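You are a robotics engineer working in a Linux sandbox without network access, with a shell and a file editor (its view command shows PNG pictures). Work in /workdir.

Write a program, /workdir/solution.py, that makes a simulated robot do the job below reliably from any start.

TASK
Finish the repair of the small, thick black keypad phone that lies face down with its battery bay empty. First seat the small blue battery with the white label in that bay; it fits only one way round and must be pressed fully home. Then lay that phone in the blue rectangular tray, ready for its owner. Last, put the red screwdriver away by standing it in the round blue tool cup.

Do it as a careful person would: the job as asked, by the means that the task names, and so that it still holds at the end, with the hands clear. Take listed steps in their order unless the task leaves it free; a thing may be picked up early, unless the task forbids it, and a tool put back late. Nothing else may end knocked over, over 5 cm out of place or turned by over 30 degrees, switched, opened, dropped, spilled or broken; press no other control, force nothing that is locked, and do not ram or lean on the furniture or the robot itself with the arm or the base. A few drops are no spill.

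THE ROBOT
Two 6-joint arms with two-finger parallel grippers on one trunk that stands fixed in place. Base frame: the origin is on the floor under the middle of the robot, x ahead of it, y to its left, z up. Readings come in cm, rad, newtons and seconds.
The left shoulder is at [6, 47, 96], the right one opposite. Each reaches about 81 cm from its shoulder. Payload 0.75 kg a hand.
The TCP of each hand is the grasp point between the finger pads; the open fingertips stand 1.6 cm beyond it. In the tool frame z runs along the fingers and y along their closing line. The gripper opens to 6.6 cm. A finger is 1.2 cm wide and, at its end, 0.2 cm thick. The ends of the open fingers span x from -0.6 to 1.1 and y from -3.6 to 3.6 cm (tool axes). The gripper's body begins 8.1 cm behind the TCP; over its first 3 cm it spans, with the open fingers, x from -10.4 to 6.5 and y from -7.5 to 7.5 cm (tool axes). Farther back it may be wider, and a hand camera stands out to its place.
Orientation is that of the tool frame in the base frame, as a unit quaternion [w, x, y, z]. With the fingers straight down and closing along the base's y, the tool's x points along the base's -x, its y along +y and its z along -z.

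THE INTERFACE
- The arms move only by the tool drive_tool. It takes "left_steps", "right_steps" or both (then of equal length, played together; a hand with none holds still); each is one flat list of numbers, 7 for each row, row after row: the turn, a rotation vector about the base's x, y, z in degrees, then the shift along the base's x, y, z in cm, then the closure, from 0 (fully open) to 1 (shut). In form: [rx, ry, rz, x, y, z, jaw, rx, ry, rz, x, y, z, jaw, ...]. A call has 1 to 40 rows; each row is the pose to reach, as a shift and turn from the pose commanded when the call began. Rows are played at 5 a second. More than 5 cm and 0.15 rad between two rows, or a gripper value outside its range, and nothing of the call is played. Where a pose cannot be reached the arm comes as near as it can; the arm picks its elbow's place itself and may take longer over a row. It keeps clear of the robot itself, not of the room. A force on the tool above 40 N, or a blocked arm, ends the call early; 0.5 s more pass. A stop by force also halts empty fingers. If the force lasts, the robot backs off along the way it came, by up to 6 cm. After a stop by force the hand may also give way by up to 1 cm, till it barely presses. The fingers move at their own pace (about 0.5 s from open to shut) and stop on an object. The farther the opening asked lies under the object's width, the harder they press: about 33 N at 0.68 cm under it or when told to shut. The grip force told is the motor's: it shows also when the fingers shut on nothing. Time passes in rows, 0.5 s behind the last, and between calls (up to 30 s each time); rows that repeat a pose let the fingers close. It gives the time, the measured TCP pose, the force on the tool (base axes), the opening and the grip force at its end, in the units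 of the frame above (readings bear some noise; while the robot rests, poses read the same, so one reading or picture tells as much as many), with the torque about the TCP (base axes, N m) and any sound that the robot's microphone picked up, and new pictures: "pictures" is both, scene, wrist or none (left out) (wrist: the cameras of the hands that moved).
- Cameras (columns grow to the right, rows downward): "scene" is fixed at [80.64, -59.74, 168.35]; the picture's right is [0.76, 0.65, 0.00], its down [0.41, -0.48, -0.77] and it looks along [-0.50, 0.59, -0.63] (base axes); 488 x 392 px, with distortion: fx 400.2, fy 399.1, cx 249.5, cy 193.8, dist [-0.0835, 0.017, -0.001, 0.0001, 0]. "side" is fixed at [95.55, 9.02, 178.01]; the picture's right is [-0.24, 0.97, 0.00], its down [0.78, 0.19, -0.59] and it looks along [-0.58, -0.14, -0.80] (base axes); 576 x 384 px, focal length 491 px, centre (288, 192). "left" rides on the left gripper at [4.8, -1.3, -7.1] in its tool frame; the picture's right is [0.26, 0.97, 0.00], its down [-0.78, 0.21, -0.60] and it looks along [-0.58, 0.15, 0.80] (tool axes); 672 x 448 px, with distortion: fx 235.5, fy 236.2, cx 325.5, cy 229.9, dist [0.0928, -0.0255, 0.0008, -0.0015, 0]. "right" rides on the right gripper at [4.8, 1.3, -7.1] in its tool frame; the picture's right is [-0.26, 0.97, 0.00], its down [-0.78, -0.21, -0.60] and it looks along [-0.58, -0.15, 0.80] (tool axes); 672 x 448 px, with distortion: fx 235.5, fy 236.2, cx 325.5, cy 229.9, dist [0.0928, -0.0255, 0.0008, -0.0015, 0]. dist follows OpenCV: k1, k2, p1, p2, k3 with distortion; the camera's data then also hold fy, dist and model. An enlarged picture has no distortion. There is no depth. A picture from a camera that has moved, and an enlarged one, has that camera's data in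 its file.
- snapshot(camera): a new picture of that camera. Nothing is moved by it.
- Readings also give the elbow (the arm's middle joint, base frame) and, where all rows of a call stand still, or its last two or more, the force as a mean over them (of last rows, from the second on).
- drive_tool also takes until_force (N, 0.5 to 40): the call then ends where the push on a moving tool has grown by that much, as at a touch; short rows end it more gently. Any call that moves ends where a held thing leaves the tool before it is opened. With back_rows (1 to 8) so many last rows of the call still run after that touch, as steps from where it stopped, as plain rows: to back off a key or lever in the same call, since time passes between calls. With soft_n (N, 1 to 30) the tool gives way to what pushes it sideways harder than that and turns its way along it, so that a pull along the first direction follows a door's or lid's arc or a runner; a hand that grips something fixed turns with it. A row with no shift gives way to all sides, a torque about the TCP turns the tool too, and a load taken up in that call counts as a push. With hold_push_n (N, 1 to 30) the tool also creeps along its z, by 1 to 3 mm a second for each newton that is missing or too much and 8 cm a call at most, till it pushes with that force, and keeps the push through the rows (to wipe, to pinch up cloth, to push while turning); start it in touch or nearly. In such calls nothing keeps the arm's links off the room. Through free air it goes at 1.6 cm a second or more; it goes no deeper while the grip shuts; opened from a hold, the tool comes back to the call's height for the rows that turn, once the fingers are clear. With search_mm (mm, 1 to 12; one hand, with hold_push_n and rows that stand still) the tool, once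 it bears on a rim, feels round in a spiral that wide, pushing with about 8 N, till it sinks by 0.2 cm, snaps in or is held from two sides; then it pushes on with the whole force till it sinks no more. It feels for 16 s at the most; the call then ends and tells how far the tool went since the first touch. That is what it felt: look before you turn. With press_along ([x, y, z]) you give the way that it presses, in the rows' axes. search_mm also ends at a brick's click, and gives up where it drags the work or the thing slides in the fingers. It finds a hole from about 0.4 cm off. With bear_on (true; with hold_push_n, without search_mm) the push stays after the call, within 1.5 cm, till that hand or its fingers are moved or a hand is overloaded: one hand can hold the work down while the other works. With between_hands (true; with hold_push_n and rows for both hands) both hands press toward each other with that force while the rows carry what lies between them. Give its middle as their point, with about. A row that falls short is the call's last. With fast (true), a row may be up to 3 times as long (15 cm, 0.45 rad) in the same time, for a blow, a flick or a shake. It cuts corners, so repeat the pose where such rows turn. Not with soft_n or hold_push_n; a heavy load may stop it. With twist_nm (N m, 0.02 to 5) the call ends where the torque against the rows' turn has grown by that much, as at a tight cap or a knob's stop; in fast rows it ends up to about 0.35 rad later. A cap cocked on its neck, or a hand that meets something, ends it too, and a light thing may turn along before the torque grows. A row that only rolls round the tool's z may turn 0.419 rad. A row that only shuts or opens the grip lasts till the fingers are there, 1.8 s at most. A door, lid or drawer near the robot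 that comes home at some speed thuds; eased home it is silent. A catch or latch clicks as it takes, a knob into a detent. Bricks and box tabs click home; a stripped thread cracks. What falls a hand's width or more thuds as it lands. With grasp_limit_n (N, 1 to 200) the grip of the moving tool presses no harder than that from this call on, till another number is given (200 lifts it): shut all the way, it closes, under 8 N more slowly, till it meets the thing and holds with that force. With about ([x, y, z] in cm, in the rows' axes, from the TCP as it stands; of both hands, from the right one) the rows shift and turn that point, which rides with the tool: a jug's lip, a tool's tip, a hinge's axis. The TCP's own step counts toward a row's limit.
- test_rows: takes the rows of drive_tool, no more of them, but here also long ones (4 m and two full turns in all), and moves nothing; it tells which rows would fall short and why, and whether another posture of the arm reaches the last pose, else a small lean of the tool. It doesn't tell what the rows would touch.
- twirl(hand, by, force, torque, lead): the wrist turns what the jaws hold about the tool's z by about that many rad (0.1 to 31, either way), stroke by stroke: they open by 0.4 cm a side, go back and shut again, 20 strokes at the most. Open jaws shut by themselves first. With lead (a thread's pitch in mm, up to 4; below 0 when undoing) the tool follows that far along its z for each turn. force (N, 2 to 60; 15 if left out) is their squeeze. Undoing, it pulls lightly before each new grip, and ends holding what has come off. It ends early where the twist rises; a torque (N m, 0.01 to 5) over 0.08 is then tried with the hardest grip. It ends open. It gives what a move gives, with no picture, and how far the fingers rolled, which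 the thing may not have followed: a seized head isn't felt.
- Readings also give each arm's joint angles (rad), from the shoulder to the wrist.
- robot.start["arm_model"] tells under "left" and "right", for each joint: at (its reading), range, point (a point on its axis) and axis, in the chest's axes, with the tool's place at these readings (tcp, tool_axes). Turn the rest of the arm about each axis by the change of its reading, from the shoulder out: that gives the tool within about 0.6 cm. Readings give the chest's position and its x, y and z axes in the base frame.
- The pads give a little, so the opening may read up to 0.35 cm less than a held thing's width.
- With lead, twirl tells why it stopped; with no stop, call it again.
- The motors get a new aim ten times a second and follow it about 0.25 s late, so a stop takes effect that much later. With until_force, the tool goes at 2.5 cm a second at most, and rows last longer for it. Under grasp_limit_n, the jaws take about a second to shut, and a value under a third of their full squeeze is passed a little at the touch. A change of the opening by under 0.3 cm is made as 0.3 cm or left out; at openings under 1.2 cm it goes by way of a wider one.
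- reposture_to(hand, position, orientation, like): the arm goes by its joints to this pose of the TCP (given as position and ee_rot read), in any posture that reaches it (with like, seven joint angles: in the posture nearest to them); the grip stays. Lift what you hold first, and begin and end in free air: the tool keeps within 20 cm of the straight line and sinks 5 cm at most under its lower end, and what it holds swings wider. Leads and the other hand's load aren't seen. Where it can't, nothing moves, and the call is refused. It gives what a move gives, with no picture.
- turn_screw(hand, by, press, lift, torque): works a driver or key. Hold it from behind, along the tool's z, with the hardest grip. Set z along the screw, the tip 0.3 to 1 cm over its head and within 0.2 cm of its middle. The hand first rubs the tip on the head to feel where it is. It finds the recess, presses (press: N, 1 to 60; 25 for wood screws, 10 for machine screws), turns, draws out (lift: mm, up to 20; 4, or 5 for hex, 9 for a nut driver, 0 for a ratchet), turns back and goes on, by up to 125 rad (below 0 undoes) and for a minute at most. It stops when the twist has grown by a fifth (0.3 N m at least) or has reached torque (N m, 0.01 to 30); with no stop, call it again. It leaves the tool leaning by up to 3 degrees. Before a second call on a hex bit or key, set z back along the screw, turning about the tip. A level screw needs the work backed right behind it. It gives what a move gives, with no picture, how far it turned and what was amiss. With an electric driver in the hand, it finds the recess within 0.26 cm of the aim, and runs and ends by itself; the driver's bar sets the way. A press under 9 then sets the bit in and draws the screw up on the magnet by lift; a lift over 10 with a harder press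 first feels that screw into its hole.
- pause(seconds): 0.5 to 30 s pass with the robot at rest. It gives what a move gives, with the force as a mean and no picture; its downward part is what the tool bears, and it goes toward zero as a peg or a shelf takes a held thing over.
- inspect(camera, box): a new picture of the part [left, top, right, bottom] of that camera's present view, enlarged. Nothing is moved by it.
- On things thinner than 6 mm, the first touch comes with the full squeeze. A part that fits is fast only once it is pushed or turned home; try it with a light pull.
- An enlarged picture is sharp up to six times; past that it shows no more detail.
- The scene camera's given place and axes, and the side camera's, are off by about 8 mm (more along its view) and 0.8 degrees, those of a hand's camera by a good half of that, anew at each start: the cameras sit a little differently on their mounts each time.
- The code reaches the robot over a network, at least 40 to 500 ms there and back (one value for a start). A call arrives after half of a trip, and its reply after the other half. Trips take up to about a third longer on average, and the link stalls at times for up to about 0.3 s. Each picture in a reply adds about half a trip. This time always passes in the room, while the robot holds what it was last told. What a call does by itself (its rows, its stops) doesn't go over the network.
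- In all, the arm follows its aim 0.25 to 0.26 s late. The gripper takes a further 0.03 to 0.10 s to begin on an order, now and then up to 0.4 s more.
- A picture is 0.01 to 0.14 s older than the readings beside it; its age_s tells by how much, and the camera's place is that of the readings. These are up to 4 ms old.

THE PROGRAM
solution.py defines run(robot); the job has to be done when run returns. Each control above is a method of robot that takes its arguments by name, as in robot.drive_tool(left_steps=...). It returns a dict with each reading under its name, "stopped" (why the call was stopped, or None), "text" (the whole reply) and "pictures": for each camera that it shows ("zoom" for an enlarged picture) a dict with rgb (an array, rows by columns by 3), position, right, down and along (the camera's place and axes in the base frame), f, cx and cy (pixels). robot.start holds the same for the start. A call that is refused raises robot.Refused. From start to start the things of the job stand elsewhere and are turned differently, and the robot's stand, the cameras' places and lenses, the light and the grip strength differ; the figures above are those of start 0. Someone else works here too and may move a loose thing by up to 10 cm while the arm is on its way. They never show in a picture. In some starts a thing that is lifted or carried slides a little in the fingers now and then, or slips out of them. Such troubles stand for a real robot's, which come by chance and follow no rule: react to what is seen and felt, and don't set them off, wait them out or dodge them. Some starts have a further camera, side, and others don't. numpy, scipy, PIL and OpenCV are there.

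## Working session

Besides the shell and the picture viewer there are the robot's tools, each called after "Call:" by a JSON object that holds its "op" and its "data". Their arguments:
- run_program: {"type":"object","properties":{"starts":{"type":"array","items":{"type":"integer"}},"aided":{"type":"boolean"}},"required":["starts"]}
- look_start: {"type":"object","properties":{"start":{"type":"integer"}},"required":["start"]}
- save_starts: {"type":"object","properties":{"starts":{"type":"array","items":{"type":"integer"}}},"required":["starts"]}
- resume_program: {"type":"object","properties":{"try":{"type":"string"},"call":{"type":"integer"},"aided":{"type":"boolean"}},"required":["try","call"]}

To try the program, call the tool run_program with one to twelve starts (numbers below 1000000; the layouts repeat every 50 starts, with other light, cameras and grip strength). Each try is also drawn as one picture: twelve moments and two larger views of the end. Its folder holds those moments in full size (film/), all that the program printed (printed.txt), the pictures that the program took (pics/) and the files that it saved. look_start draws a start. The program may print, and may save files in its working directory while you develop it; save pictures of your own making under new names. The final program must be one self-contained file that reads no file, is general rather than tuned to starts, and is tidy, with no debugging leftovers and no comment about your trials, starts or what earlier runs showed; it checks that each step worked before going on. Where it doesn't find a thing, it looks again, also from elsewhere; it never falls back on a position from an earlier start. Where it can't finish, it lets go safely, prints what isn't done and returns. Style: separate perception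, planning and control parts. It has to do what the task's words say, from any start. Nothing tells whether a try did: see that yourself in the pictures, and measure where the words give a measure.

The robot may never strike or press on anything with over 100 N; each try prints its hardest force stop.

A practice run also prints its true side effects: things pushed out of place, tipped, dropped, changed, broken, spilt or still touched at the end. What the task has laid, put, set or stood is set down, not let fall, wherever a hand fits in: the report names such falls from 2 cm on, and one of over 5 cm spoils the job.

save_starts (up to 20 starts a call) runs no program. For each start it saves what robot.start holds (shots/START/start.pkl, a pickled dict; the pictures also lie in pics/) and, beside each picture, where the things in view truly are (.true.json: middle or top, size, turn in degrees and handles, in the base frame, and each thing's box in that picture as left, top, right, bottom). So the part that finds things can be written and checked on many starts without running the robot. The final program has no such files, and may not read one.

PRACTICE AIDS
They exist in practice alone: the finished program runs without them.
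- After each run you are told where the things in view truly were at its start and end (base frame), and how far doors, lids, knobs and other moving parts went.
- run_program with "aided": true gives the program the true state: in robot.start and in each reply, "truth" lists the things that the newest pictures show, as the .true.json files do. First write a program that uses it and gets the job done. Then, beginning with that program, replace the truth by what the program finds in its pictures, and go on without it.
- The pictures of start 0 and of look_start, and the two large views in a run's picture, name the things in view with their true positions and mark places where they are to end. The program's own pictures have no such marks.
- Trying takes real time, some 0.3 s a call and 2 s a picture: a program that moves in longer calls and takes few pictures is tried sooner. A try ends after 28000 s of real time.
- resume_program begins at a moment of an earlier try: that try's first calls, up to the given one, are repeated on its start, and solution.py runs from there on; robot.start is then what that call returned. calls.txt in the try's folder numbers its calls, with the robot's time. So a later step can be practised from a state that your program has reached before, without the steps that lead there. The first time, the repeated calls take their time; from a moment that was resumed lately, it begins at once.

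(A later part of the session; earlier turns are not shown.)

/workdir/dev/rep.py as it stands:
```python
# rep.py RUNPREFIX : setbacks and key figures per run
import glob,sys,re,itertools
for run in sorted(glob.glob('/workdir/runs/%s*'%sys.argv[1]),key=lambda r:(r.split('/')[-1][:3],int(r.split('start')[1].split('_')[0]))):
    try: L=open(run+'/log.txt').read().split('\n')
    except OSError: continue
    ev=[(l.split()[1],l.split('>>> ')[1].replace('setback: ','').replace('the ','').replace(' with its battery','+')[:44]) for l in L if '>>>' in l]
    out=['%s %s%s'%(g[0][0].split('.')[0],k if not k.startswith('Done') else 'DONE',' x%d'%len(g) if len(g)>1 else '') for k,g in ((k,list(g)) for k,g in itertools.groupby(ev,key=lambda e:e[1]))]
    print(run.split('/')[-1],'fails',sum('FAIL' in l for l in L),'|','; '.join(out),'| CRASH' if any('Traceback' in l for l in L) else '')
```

Call:
{"op": "run_program", "data": {"starts": [500,501,502,503,504,505,506,507,508,509,510,511]}}

```text
start 500: the program ran to its end; ended at 272 s after 154 calls; force stops 0; side effects: none; picture: runs/050_start500/film.png
truly, at the start (base frame, cm): keypad phone middle [35.6, -0.6, 90.7], turned -27.0 degrees; blue parts tray middle [42.2, 27.0, 91.7], turned -168.0 degrees; red screwdriver middle [50.7, 13.3, 90.5], turned -97.0 degrees; blue tool cup middle [63.6, 13.1, 94.3], turned 93.0 degrees; swivel cap middle [44.9, 14.0, 90.6], turned to -0.0 degrees (shut 0.0, open 360.0); silver middle frame middle [54.6, 36.2, 90.3], turned -2.0 degrees; blue battery middle [44.0, -13.0, 90.3], turned -90.0 degrees; torch box lid middle [67.6, -41.6, 95.3], turned to -0.0 degrees (shut 0.0, open 105.0); old screen middle [61.1, -31.5, 90.1], turned -91.0 degrees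; white glue tube middle [62.0, -31.1, 91.4], turned -78.0 degrees; phone battery middle [59.2, -2.1, 90.7], turned -36.0 degrees; opened phone middle [59.9, -1.1, 90.8], turned -36.0 degrees; head torch middle [67.5, -41.8, 92.3], turned -84.0 degrees; tweezers leg middle [66.7, 19.1, 90.4], turned to 3.0 degrees (shut 0.0, open 3.0)
truly, at the end (base frame, cm): keypad phone middle [42.2, 26.9, 91.1], turned 12.0 degrees; blue parts tray middle [42.2, 27.0, 91.7], turned -168.0 degrees; red screwdriver middle [64.9, 11.2, 95.9], turned 43.0 degrees; blue tool cup middle [63.6, 13.1, 94.3], turned 93.0 degrees; blue battery middle [42.5, 25.4, 91.5], turned 12.0 degrees; silver middle frame middle [54.6, 36.2, 90.3], turned -2.0 degrees; old screen middle [61.1, -31.5, 90.1], turned -91.0 degrees; white glue tube middle [62.0, -31.1, 91.4], turned -78.0 degrees
truly, parts that move: swivel cap turns from 0 (shut) to 360 (open) degrees: -0 at the start, -0 to -0 on the way, -0 at the end; torch box lid turns from 0 (shut) to 105 (open) degrees: -0 at the start, -0 to -0 on the way, -0 at the end; tweezers leg turns from 0 (shut) to 3 (open) degrees: 3 at the start, 3 to 3 on the way, 3 at the end; power button slides from 0 (shut) to 1 (open) mm: -0 at the start, -0 to -0 on the way, -0 at the end; left board screw turns from 0 (shut) to 1080 (open) degrees: 0 at the start, 0 to 0 on the way, 0 at the end; right board screw turns from 0 (shut) to 1080 (open) degrees: 0 at the start, 0 to 0 on the way, 0 at the end; swivel cap turns from 0 (shut) to 360 (open) degrees: -0 at the start, -0 to -0 on the way, -0 at the end; swivel cap turns from 0 (shut) to 360 (open) degrees: 0 at the start, 0 to 0 on the way, 0 at the end
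Done: the battery is home, the phone lies in the tray and the screwdriver stands in the cup.

start 501: the program ran to its end; ended at 396 s after 239 calls; force stops 0; side effects: none; picture: runs/050_start501/film.png
truly, at the start (base frame, cm): keypad phone middle [42.2, -19.6, 90.7], turned 91.0 degrees; blue parts tray middle [42.1, 5.9, 91.7], turned -30.0 degrees; red screwdriver middle [43.9, -9.8, 90.5], turned 73.0 degrees; blue tool cup middle [66.1, -7.5, 94.3], turned -90.0 degrees; swivel cap middle [49.4, -11.5, 90.6], turned to -0.0 degrees (shut 0.0, open 360.0); blue battery middle [49.0, -33.0, 90.3], turned -90.0 degrees; phone battery middle [64.2, -22.1, 90.7], turned -36.0 degrees; opened phone middle [64.9, -21.1, 90.8], turned -36.0 degrees
truly, at the end (base frame, cm): keypad phone middle [44.9, 15.1, 91.1], turned 151.0 degrees; blue parts tray middle [44.9, 15.2, 91.7], turned -29.0 degrees; red screwdriver middle [63.9, -8.0, 95.8], turned 103.0 degrees; blue tool cup middle [66.1, -7.5, 94.3], turned -90.0 degrees; blue battery middle [45.7, 16.5, 91.5], turned 151.0 degrees
truly, parts that move: swivel cap turns from 0 (shut) to 360 (open) degrees: -0 at the start, -0 to -0 on the way, -0 at the end; power button slides from 0 (shut) to 1 (open) mm: -0 at the start, -0 to -0 on the way, -0 at the end; left board screw turns from 0 (shut) to 1080 (open) degrees: 0 at the start, 0 to 0 on the way, 0 at the end; right board screw turns from 0 (shut) to 1080 (open) degrees: 0 at the start, 0 to 0 on the way, 0 at the end; swivel cap turns from 0 (shut) to 360 (open) degrees: -0 at the start, -0 to -0 on the way, -0 at the end; swivel cap turns from 0 (shut) to 360 (open) degrees: 0 at the start, 0 to 0 on the way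, 0 at the end; tweezers leg turns from 0 (shut) to 3 (open) degrees: 3 at the start, 3 to 3 on the way, 3 at the end; swivel cap turns from 0 (shut) to 360 (open) degrees: 1.7 at the start, 1.7 to 1.7 on the way, 1.7 at the end
Done: the battery is home, the phone lies in the tray and the screwdriver stands in the cup.

start 502: the program ran to its end; ended at 370 s after 205 calls; force stops 0; side effects: none; picture: runs/050_start502/film.png
truly, at the start (base frame, cm): keypad phone middle [36.6, -8.8, 90.7], turned -88.0 degrees; blue parts tray middle [33.0, 19.2, 91.7], turned -167.0 degrees; red screwdriver middle [40.7, 4.7, 90.5], turned 36.0 degrees; blue tool cup middle [54.2, 10.3, 94.3], turned 50.0 degrees; swivel cap middle [44.1, 0.1, 90.6], turned to -0.0 degrees (shut 0.0, open 360.0); blue battery middle [44.0, -23.0, 90.3], turned -90.0 degrees; phone battery middle [59.2, -12.1, 90.7], turned -36.0 degrees; silver middle frame middle [54.6, 26.2, 90.3], turned -2.0 degrees; opened phone middle [59.9, -11.1, 90.8], turned -36.0 degrees; red work mat top [61.3, -22.3, 90.3], turned -90.0 degrees
truly, at the end (base frame, cm): keypad phone middle [33.1, 19.2, 91.1], turned 13.0 degrees; blue parts tray middle [33.0, 19.2, 91.7], turned -167.0 degrees; red screwdriver middle [53.7, 8.0, 95.9], turned 155.0 degrees; blue tool cup middle [54.2, 10.3, 94.3], turned 50.0 degrees; blue battery middle [33.4, 17.7, 91.5], turned 14.0 degrees; silver middle frame middle [54.6, 26.2, 90.3], turned -2.0 degrees; old screen middle [61.0, -41.5, 90.1], turned -91.0 degrees; plum 6.5 inch screen guard middle [60.0, -31.4, 90.0], turned -77.0 degrees; white glue tube middle [62.0, -41.2, 91.4], turned -78.0 degrees
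truly, parts that move: swivel cap turns from 0 (shut) to 360 (open) degrees: -0 at the start, -0 to -0 on the way, -0 at the end; power button slides from 0 (shut) to 1 (open) mm: -0 at the start, -0 to -0 on the way, -0 at the end; swivel cap turns from 0 (shut) to 360 (open) degrees: -0 at the start, -0 to -0 on the way, -0 at the end; swivel cap turns from 0 (shut) to 360 (open) degrees: 0 at the start, 0 to 0 on the way, 0 at the end; tweezers leg turns from 0 (shut) to 3 (open) degrees: 3 at the start, 3 to 3 on the way, 3 at the end; swivel cap turns from 0 (shut) to 360 (open) degrees: -0.6 at the start, -0.6 to -0.6 on the way, -0.6 at the end; swivel cap turns from 0 (shut) to 360 (open) degrees: -0.6 at the start, -0.6 to -0.6 on the way, -0.6 at the end; swivel cap turns from 0 (shut) to 360 (open) degrees: -0.6 at the start, -0.6 to -0.6 on the way, -0.6 at the end
Done: the battery is home, the phone lies in the tray and the screwdriver stands in the cup.

start 503: the program ran to its end; ended at 268 s after 139 calls; force stops 0; side effects: none; picture: runs/050_start503/film.png
truly, at the start (base frame, cm): keypad phone middle [35.3, -1.0, 90.7], turned 8.0 degrees; blue parts tray middle [34.9, 29.6, 91.7], turned -36.0 degrees; red screwdriver middle [32.3, 8.8, 90.5], turned -93.0 degrees; blue tool cup middle [54.1, 18.9, 94.3], turned -80.0 degrees; swivel cap middle [26.5, 9.0, 90.6], turned to -0.0 degrees (shut 0.0, open 360.0); silver middle frame middle [54.6, 36.2, 90.3], turned -2.0 degrees; torch box lid middle [67.6, -41.6, 95.3], turned to -0.0 degrees (shut 0.0, open 105.0); old screen middle [61.1, -31.5, 90.1], turned -91.0 degrees; white glue tube middle [62.0, -31.1, 91.4], turned -78.0 degrees; head torch middle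 [67.5, -41.8, 92.3], turned -84.0 degrees; blue battery middle [44.0, -13.0, 90.3], turned -90.0 degrees
truly, at the end (base frame, cm): keypad phone middle [35.0, 29.7, 91.1], turned -36.0 degrees; blue parts tray middle [34.9, 29.6, 91.7], turned -36.0 degrees; red screwdriver middle [54.6, 16.7, 95.8], turned 22.0 degrees; blue tool cup middle [54.1, 18.9, 94.3], turned -79.0 degrees; blue battery middle [34.1, 28.4, 91.5], turned -36.0 degrees; silver middle frame middle [54.6, 36.2, 90.3], turned -2.0 degrees; swivel cap middle [54.8, 15.0, 101.4], turned to 1.0 degrees (shut 0.0, open 360.0); old screen middle [61.1, -31.5, 90.1], turned -91.0 degrees; white glue tube middle [62.0, -31.1, 91.4], turned -78.0 degrees
truly, parts that move: swivel cap turns from 0 (shut) to 360 (open) degrees: -0 at the start, -0 to 1 on the way, 1 at the end; torch box lid turns from 0 (shut) to 105 (open) degrees: -0 at the start, -0 to -0 on the way, -0 at the end; left board screw turns from 0 (shut) to 1080 (open) degrees: 0 at the start, 0 to 0 on the way, 0 at the end; swivel cap turns from 0 (shut) to 360 (open) degrees: -0 at the start, -0 to 1 on the way, 1 at the end; swivel cap turns from 0 (shut) to 360 (open) degrees: 0 at the start, 0 to 0 on the way, 0 at the end; tweezers leg turns from 0 (shut) to 3 (open) degrees: 3 at the start, 3 to 3 on the way, 3 at the end; power button slides from 0 (shut) to 1 (open) mm: -0 at the start, -0 to -0 on the way, -0 at the end; right board screw turns from 0 (shut) to 1080 (open) degrees: 0 at the start, 0 to 0 on the way, 0 at the end
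Done: the battery is home, the phone lies in the tray and the screwdriver stands in the cup.

start 504: the program ran to its end; ended at 342 s after 197 calls; force stops 0; side effects: none; picture: runs/050_start504/film.png
truly, at the start (base frame, cm): keypad phone middle [30.7, -8.0, 90.7], turned -39.0 degrees; blue parts tray middle [32.2, 16.8, 91.7], turned 83.0 degrees; red screwdriver middle [49.1, 7.2, 90.5], turned 122.0 degrees; blue tool cup middle [61.1, 7.5, 94.3], turned -90.0 degrees; blue battery middle [44.0, -18.0, 90.3], turned -90.0 degrees; swivel cap middle [54.0, 10.3, 90.6], turned to -0.0 degrees (shut 0.0, open 360.0); phone battery middle [59.2, -7.1, 90.7], turned -36.0 degrees; opened phone middle [59.9, -6.1, 90.8], turned -36.0 degrees; red work mat top [61.3, -17.3, 90.3], turned -90.0 degrees; silver middle frame middle [54.6, 31.2, 90.3], turned -2.0 degrees; plum 6.5 inch screen guard middle [60.0, -26.4, 90.0], turned -77.0 degrees
truly, at the end (base frame, cm): keypad phone middle [32.0, 16.9, 91.1], turned -97.0 degrees; blue parts tray middle [32.2, 16.8, 91.7], turned 83.0 degrees; red screwdriver middle [63.1, 7.8, 95.7], turned 129.0 degrees; blue tool cup middle [61.1, 7.5, 94.3], turned -90.0 degrees; blue battery middle [30.5, 17.1, 91.5], turned -97.0 degrees; silver middle frame middle [54.6, 31.2, 90.3], turned -2.0 degrees; old screen middle [61.1, -36.5, 90.1], turned -91.0 degrees; white glue tube middle [62.0, -36.1, 91.4], turned -78.0 degrees; plum 6.5 inch screen guard middle [60.0, -26.4, 90.0], turned -77.0 degrees
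truly, parts that move: swivel cap turns from 0 (shut) to 360 (open) degrees: -0 at the start, -0 to -0 on the way, -0 at the end; power button slides from 0 (shut) to 1 (open) mm: -0 at the start, -0 to -0 on the way, -0 at the end; swivel cap turns from 0 (shut) to 360 (open) degrees: -0 at the start, -0 to -0 on the way, -0 at the end; swivel cap turns from 0 (shut) to 360 (open) degrees: 0 at the start, 0 to 0 on the way, 0 at the end; tweezers leg turns from 0 (shut) to 3 (open) degrees: 3 at the start, 3 to 3 on the way, 3 at the end; swivel cap turns from 0 (shut) to 360 (open) degrees: 4.4 at the start, 4.4 to 4.4 on the way, 4.4 at the end; swivel cap turns from 0 (shut) to 360 (open) degrees: 4.4 at the start, 4.4 to 4.4 on the way, 4.4 at the end; swivel cap turns from 0 (shut) to 360 (open) degrees: 4.4 at the start, 4.4 to 4.4 on the way, 4.4 at the end
Done: the battery is home, the phone lies in the tray and the screwdriver stands in the cup.

start 505: the program ran to its end; ended at 489 s after 266 calls; force stops 0; side effects: none; picture: runs/050_start505/film.png
truly, at the start (base frame, cm): keypad phone middle [32.6, -3.9, 90.7], turned -38.0 degrees; blue parts tray middle [36.9, 24.8, 91.7], turned -129.0 degrees; red screwdriver middle [47.0, 6.9, 90.5], turned -168.0 degrees; blue tool cup middle [64.3, 8.4, 94.3], turned -86.0 degrees; swivel cap middle [45.8, 12.6, 90.6], turned to -0.0 degrees (shut 0.0, open 360.0); blue battery middle [44.0, -18.0, 90.3], turned -90.0 degrees; silver middle frame middle [54.6, 31.2, 90.3], turned -2.0 degrees; phone battery middle [59.2, -7.1, 90.7], turned -36.0 degrees; opened phone middle [59.9, -6.1, 90.8], turned -36.0 degrees; red work mat top [61.3, -17.3, 90.3], turned -90.0 degrees
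truly, at the end (base frame, cm): keypad phone middle [36.9, 24.8, 91.1], turned -129.0 degrees; blue parts tray middle [36.9, 24.8, 91.7], turned -129.0 degrees; red screwdriver middle [62.0, 8.6, 95.9], turned 108.0 degrees; blue tool cup middle [64.3, 8.4, 94.3], turned -86.0 degrees; blue battery middle [35.6, 25.8, 91.5], turned -129.0 degrees; silver middle frame middle [54.6, 31.2, 90.3], turned -2.0 degrees; old screen middle [61.1, -36.5, 90.1], turned -91.0 degrees; white glue tube middle [62.0, -36.2, 91.4], turned -78.0 degrees; plum 6.5 inch screen guard middle [60.0, -26.4, 90.0], turned -77.0 degrees
truly, parts that move: swivel cap turns from 0 (shut) to 360 (open) degrees: -0 at the start, -0 to -0 on the way, -0 at the end; swivel cap turns from 0 (shut) to 360 (open) degrees: -0 at the start, -1 to -0 on the way, -1 at the end; swivel cap turns from 0 (shut) to 360 (open) degrees: 0 at the start, 0 to 0 on the way, 0 at the end; tweezers leg turns from 0 (shut) to 3 (open) degrees: 3 at the start, 3 to 3 on the way, 3 at the end; SIM tray slides from 0 (shut) to 22 (open) mm: 0 at the start, 0 to 0 on the way, 0 at the end; left board screw turns from 0 (shut) to 1080 (open) degrees: 0 at the start, 0 to 0 on the way, 0 at the end; power button slides from 0 (shut) to 1 (open) mm: -0 at the start, -0 to -0 on the way, -0 at the end; swivel cap turns from 0 (shut) to 360 (open) degrees: -1 at the start, -1 to -1 on the way, -1 at the end
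Done: the battery is home, the phone lies in the tray and the screwdriver stands in the cup.

start 506: the program ran to its end; ended at 359 s after 211 calls; force stops 0; side effects: none; picture: runs/050_start506/film.png
truly, at the start (base frame, cm): keypad phone middle [48.4, 3.0, 90.7], turned 2.0 degrees; blue parts tray middle [37.8, 19.6, 91.7], turned 157.0 degrees; red screwdriver middle [37.3, 7.8, 90.5], turned 110.0 degrees; blue tool cup middle [66.1, 12.5, 94.3], turned -90.0 degrees; swivel cap middle [42.7, 9.8, 90.6], turned to -0.0 degrees (shut 0.0, open 360.0); blue battery middle [49.0, -13.0, 90.3], turned -90.0 degrees
truly, at the end (base frame, cm): keypad phone middle [37.9, 19.8, 91.1], turned -21.0 degrees; blue parts tray middle [37.8, 19.8, 91.7], turned 158.0 degrees; red screwdriver middle [68.2, 12.0, 95.8], turned 66.0 degrees; blue tool cup middle [66.1, 12.5, 94.3], turned -90.0 degrees; blue battery middle [37.4, 18.4, 91.5], turned -24.0 degrees; silver middle frame middle [59.6, 36.2, 90.3], turned -2.0 degrees
truly, parts that move: swivel cap turns from 0 (shut) to 360 (open) degrees: -0 at the start, -0 to -0 on the way, -0 at the end; swivel cap turns from 0 (shut) to 360 (open) degrees: -0 at the start, -1.4 to -0 on the way, -1.4 at the end; swivel cap turns from 0 (shut) to 360 (open) degrees: 0 at the start, 0 to 0 on the way, 0 at the end; tweezers leg turns from 0 (shut) to 3 (open) degrees: 3 at the start, 3 to 3 on the way, 3 at the end; power button slides from 0 (shut) to 1 (open) mm: -0 at the start, -0 to -0 on the way, -0 at the end; left board screw turns from 0 (shut) to 1080 (open) degrees: 0 at the start, 0 to 0 on the way, 0 at the end; right board screw turns from 0 (shut) to 1080 (open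) degrees: 0 at the start, 0 to 0 on the way, 0 at the end; SIM tray slides from 0 (shut) to 22 (open) mm: 0 at the start, 0 to 0 on the way, 0 at the end
Done: the battery is home, the phone lies in the tray and the screwdriver stands in the cup.

start 507: the program ran to its end; ended at 299 s after 147 calls; force stops 0; side effects: none; picture: runs/050_start507/film.png
truly, at the start (base frame, cm): keypad phone middle [37.0, -6.8, 90.7], turned -124.0 degrees; blue parts tray middle [31.9, 16.0, 91.7], turned 64.0 degrees; red screwdriver middle [45.8, 7.6, 90.5], turned -164.0 degrees; blue tool cup middle [53.8, 12.2, 94.3], turned 17.0 degrees; swivel cap middle [44.2, 13.1, 90.6], turned to -0.0 degrees (shut 0.0, open 360.0); blue battery middle [44.0, -18.0, 90.3], turned -90.0 degrees; old screen middle [61.1, -36.5, 90.1], turned -91.0 degrees; white glue tube middle [62.0, -36.1, 91.4], turned -78.0 degrees; torch box lid middle [67.6, -46.6, 95.3], turned to -0.0 degrees (shut 0.0, open 105.0); head torch middle [67.5, -46.8, 92.3], turned -84.0 degrees; silver middle frame middle [54.6, 31.2, 90.3], turned -2.0 degrees; plum 6.5 inch screen guard middle [60.0, -26.4, 90.0], turned -77.0 degrees; clear torch box middle [67.6, -46.7, 92.3], turned -84.0 degrees
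truly, at the end (base frame, cm): keypad phone middle [31.8, 15.7, 91.1], turned -117.0 degrees; blue parts tray middle [31.8, 15.9, 91.7], turned 65.0 degrees; red screwdriver middle [56.0, 11.8, 95.8], turned 87.0 degrees; blue tool cup middle [53.8, 12.2, 94.3], turned 17.0 degrees; blue battery middle [30.4, 16.4, 91.5], turned -116.0 degrees; silver middle frame middle [54.6, 31.2, 90.3], turned -2.0 degrees; old screen middle [61.1, -36.5, 90.1], turned -91.0 degrees; white glue tube middle [62.0, -36.1, 91.4], turned -78.0 degrees; plum 6.5 inch screen guard middle [60.0, -26.4, 90.0], turned -77.0 degrees
truly, parts that move: swivel cap turns from 0 (shut) to 360 (open) degrees: -0 at the start, -0 to -0 on the way, -0 at the end; torch box lid turns from 0 (shut) to 105 (open) degrees: -0 at the start, -0 to -0 on the way, -0 at the end; power button slides from 0 (shut) to 1 (open) mm: -0 at the start, -0 to -0 on the way, -0 at the end; left board screw turns from 0 (shut) to 1080 (open) degrees: 0 at the start, 0 to 0 on the way, 0 at the end; swivel cap turns from 0 (shut) to 360 (open) degrees: -0 at the start, -0 to 1.5 on the way, 1.5 at the end; swivel cap turns from 0 (shut) to 360 (open) degrees: 0 at the start, 0 to 0 on the way, 0 at the end; tweezers leg turns from 0 (shut) to 3 (open) degrees: 3 at the start, 3 to 3 on the way, 3 at the end; swivel cap turns from 0 (shut) to 360 (open) degrees: 1.5 at the start, 1.5 to 1.5 on the way, 1.5 at the end
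Done: the battery is home, the phone lies in the tray and the screwdriver stands in the cup.

start 508: the program ran to its end; ended at 276 s after 163 calls; force stops 0; side effects: none; picture: runs/050_start508/film.png
truly, at the start (base frame, cm): keypad phone middle [34.3, -3.2, 90.7], turned -123.0 degrees; blue parts tray middle [36.2, 23.6, 91.7], turned -30.0 degrees; red screwdriver middle [50.3, 7.6, 90.5], turned -101.0 degrees; blue tool cup middle [61.1, 7.5, 94.3], turned -90.0 degrees; swivel cap middle [44.7, 8.7, 90.6], turned to -0.0 degrees (shut 0.0, open 360.0); blue battery middle [44.0, -18.0, 90.3], turned -90.0 degrees; phone battery middle [59.2, -7.1, 90.7], turned -36.0 degrees; opened phone middle [59.9, -6.1, 90.8], turned -36.0 degrees; red work mat top [61.3, -17.3, 90.3], turned -90.0 degrees; silver middle frame middle [54.6, 31.2, 90.3], turned -2.0 degrees; plum 6.5 inch screen guard middle [60.0, -26.4, 90.0], turned -77.0 degrees
truly, at the end (base frame, cm): keypad phone middle [36.2, 23.6, 91.1], turned -31.0 degrees; blue parts tray middle [36.2, 23.6, 91.7], turned -30.0 degrees; red screwdriver middle [62.0, 5.4, 95.8], turned 30.0 degrees; blue tool cup middle [61.1, 7.5, 94.3], turned -90.0 degrees; blue battery middle [35.4, 22.2, 91.5], turned -30.0 degrees; silver middle frame middle [54.6, 31.2, 90.3], turned -2.0 degrees; old screen middle [61.1, -36.5, 90.1], turned -91.0 degrees; white glue tube middle [62.0, -36.2, 91.4], turned -78.0 degrees; plum 6.5 inch screen guard middle [60.0, -26.4, 90.0], turned -77.0 degrees
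truly, parts that move: swivel cap turns from 0 (shut) to 360 (open) degrees: -0 at the start, -0 to -0 on the way, -0 at the end; left board screw turns from 0 (shut) to 1080 (open) degrees: 0 at the start, 0 to 0 on the way, 0 at the end; right board screw turns from 0 (shut) to 1080 (open) degrees: 0 at the start, 0 to 0 on the way, 0 at the end; swivel cap turns from 0 (shut) to 360 (open) degrees: -0 at the start, -0 to -0 on the way, -0 at the end; swivel cap turns from 0 (shut) to 360 (open) degrees: 0 at the start, 0 to 0 on the way, 0 at the end; tweezers leg turns from 0 (shut) to 3 (open) degrees: 3 at the start, 3 to 3 on the way, 3 at the end; power button slides from 0 (shut) to 1 (open) mm: -0 at the start, -0 to -0 on the way, -0 at the end; swivel cap turns from 0 (shut) to 360 (open) degrees: -3.6 at the start, -3.6 to -3.6 on the way, -3.6 at the end
Done: the battery is home, the phone lies in the tray and the screwdriver stands in the cup.

start 509: the program ran to its end; ended at 356 s after 209 calls; force stops 0; side effects: none; picture: runs/050_start509/film.png
truly, at the start (base frame, cm): keypad phone middle [41.2, -3.2, 90.7], turned -15.0 degrees; blue parts tray middle [39.4, 24.7, 91.7], turned -164.0 degrees; red screwdriver middle [49.3, 9.7, 90.5], turned 3.0 degrees; blue tool cup middle [58.0, 14.6, 94.3], turned 45.0 degrees; blue battery middle [49.0, -18.0, 90.3], turned -90.0 degrees; swivel cap middle [49.6, 4.0, 90.6], turned to -0.0 degrees (shut 0.0, open 360.0)
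truly, at the end (base frame, cm): keypad phone middle [39.4, 24.7, 91.1], turned 16.0 degrees; blue parts tray middle [39.4, 24.7, 91.7], turned -164.0 degrees; red screwdriver middle [59.4, 12.9, 95.8], turned -8.0 degrees; blue tool cup middle [58.0, 14.6, 94.3], turned 45.0 degrees; blue battery middle [39.8, 23.2, 91.5], turned 16.0 degrees; silver middle frame middle [59.6, 31.2, 90.3], turned -2.0 degrees
truly, parts that move: swivel cap turns from 0 (shut) to 360 (open) degrees: -0 at the start, -0 to 0.7 on the way, 0.7 at the end; swivel cap turns from 0 (shut) to 360 (open) degrees: -0 at the start, -0 to -0 on the way, -0 at the end; swivel cap turns from 0 (shut) to 360 (open) degrees: 0 at the start, 0 to 0 on the way, 0 at the end; tweezers leg turns from 0 (shut) to 3 (open) degrees: 3 at the start, 3 to 3 on the way, 3 at the end; power button slides from 0 (shut) to 1 (open) mm: -0 at the start, -0 to -0 on the way, -0 at the end; left board screw turns from 0 (shut) to 1080 (open) degrees: 0 at the start, 0 to 0 on the way, 0 at the end; swivel cap turns from 0 (shut) to 360 (open) degrees: 0.8 at the start, 0.8 to 0.8 on the way, 0.8 at the end; swivel cap turns from 0 (shut) to 360 (open) degrees: 0.8 at the start, 0.8 to 0.8 on the way, 0.8 at the end
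Done: the battery is home, the phone lies in the tray and the screwdriver stands in the cup.

start 510: the program ran to its end; ended at 308 s after 190 calls; force stops 0; side effects: none; picture: runs/050_start510/film.png
truly, at the start (base frame, cm): keypad phone middle [38.2, -12.7, 90.7], turned -131.0 degrees; blue parts tray middle [34.8, 22.5, 91.7], turned -30.0 degrees; red screwdriver middle [42.0, 0.3, 90.5], turned 164.0 degrees; blue tool cup middle [58.2, 8.5, 94.3], turned -96.0 degrees; swivel cap middle [43.6, 5.8, 90.6], turned to -0.0 degrees (shut 0.0, open 360.0); blue battery middle [49.0, -18.0, 90.3], turned -90.0 degrees
truly, at the end (base frame, cm): keypad phone middle [34.8, 22.4, 91.1], turned -30.0 degrees; blue parts tray middle [34.8, 22.5, 91.7], turned -30.0 degrees; red screwdriver middle [60.4, 7.8, 95.9], turned 80.0 degrees; blue tool cup middle [58.2, 8.5, 94.3], turned -96.0 degrees; blue battery middle [34.1, 21.1, 91.5], turned -30.0 degrees; silver middle frame middle [59.6, 31.2, 90.3], turned -2.0 degrees
truly, parts that move: swivel cap turns from 0 (shut) to 360 (open) degrees: -0 at the start, -0 to -0 on the way, -0 at the end; swivel cap turns from 0 (shut) to 360 (open) degrees: -0 at the start, -0.3 to -0 on the way, -0.3 at the end; swivel cap turns from 0 (shut) to 360 (open) degrees: 0 at the start, 0 to 0 on the way, 0 at the end; power button slides from 0 (shut) to 1 (open) mm: -0 at the start, -0 to -0 on the way, -0 at the end; left board screw turns from 0 (shut) to 1080 (open) degrees: 0 at the start, 0 to 0 on the way, 0 at the end; tweezers leg turns from 0 (shut) to 3 (open) degrees: 3 at the start, 3 to 3 on the way, 3 at the end; swivel cap turns from 0 (shut) to 360 (open) degrees: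 -0.1 at the start, -0.1 to -0.1 on the way, -0.1 at the end; swivel cap turns from 0 (shut) to 360 (open) degrees: -0.1 at the start, -0.1 to -0.1 on the way, -0.1 at the end
Done: the battery is home, the phone lies in the tray and the screwdriver stands in the cup.

start 511: the program ran to its end; ended at 373 s after 208 calls; force stops 0; side effects: none; picture: runs/050_start511/film.png
truly, at the start (base frame, cm): keypad phone middle [32.0, -6.4, 90.7], turned -127.0 degrees; blue parts tray middle [39.6, 23.4, 91.7], turned -20.0 degrees; red screwdriver middle [38.2, 4.3, 90.5], turned 105.0 degrees; blue tool cup middle [53.6, 12.3, 94.3], turned -38.0 degrees; swivel cap middle [43.8, 5.8, 90.6], turned to -0.0 degrees (shut 0.0, open 360.0); blue battery middle [44.0, -18.0, 90.3], turned -90.0 degrees; silver middle frame middle [54.6, 31.2, 90.3], turned -2.0 degrees; phone battery middle [59.2, -7.1, 90.7], turned -36.0 degrees; opened phone middle [59.9, -6.1, 90.8], turned -36.0 degrees; red work mat top [61.3, -17.3, 90.3], turned -90.0 degrees; red peel tab middle [65.7, 27.2, 90.9], turned -161.0 degrees
truly, at the end (base frame, cm): keypad phone middle [39.5, 23.5, 91.1], turned -21.0 degrees; blue parts tray middle [39.6, 23.4, 91.7], turned -20.0 degrees; red screwdriver middle [53.8, 10.0, 95.9], turned -119.0 degrees; blue tool cup middle [53.6, 12.3, 94.3], turned -38.0 degrees; blue battery middle [39.0, 22.0, 91.5], turned -20.0 degrees; silver middle frame middle [54.6, 31.2, 90.3], turned -2.0 degrees; old screen middle [61.1, -36.5, 90.1], turned -91.0 degrees; white glue tube middle [62.0, -36.2, 91.4], turned -78.0 degrees; plum 6.5 inch screen guard middle [60.0, -26.4, 90.0], turned -77.0 degrees
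truly, parts that move: swivel cap turns from 0 (shut) to 360 (open) degrees: -0 at the start, -0 to -0 on the way, -0 at the end; power button slides from 0 (shut) to 1 (open) mm: -0 at the start, -0 to -0 on the way, -0 at the end; swivel cap turns from 0 (shut) to 360 (open) degrees: -0 at the start, -0 to -0 on the way, -0 at the end; swivel cap turns from 0 (shut) to 360 (open) degrees: 0 at the start, 0 to 0 on the way, 0 at the end; tweezers leg turns from 0 (shut) to 3 (open) degrees: 3 at the start, 3 to 3 on the way, 3 at the end; swivel cap turns from 0 (shut) to 360 (open) degrees: -0 at the start, -0 to -0 on the way, -0 at the end; swivel cap turns from 0 (shut) to 360 (open) degrees: 0.8 at the start, 0.8 to 0.8 on the way, 0.8 at the end; swivel cap turns from 0 (shut) to 360 (open) degrees: 223.2 at the start, 223.2 to 223.2 on the way, 223.2 at the end
Done: the battery is home, the phone lies in the tray and the screwdriver stands in the cup.
```

```bash
cd /workdir/dev; python rep.py 050
```

```text
050_start500 fails 2 | 270 DONE 
050_start501 fails 2 | 49 battery slipped out of fingers; 193 tray has moved; 395 DONE 
050_start502 fails 4 | 368 DONE 
050_start503 fails 1 | 266 DONE 
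050_start504 fails 0 | 340 DONE 
050_start505 fails 4 | 0 NO SIDE; 102 battery slipped out of fingers; 266 phone+ has shifted in fingers; 298 phone+ slipped out of fingers; 486 DONE 
050_start506 fails 1 | 0 NO SIDE; 358 DONE 
050_start507 fails 1 | 297 DONE 
050_start508 fails 3 | 275 DONE 
050_start509 fails 0 | 0 NO SIDE; 354 DONE 
050_start510 fails 0 | 56 phone slipped out of fingers; 307 DONE 
050_start511 fails 2 | 231 screwdriver slipped out of fingers; 371 DONE 
```

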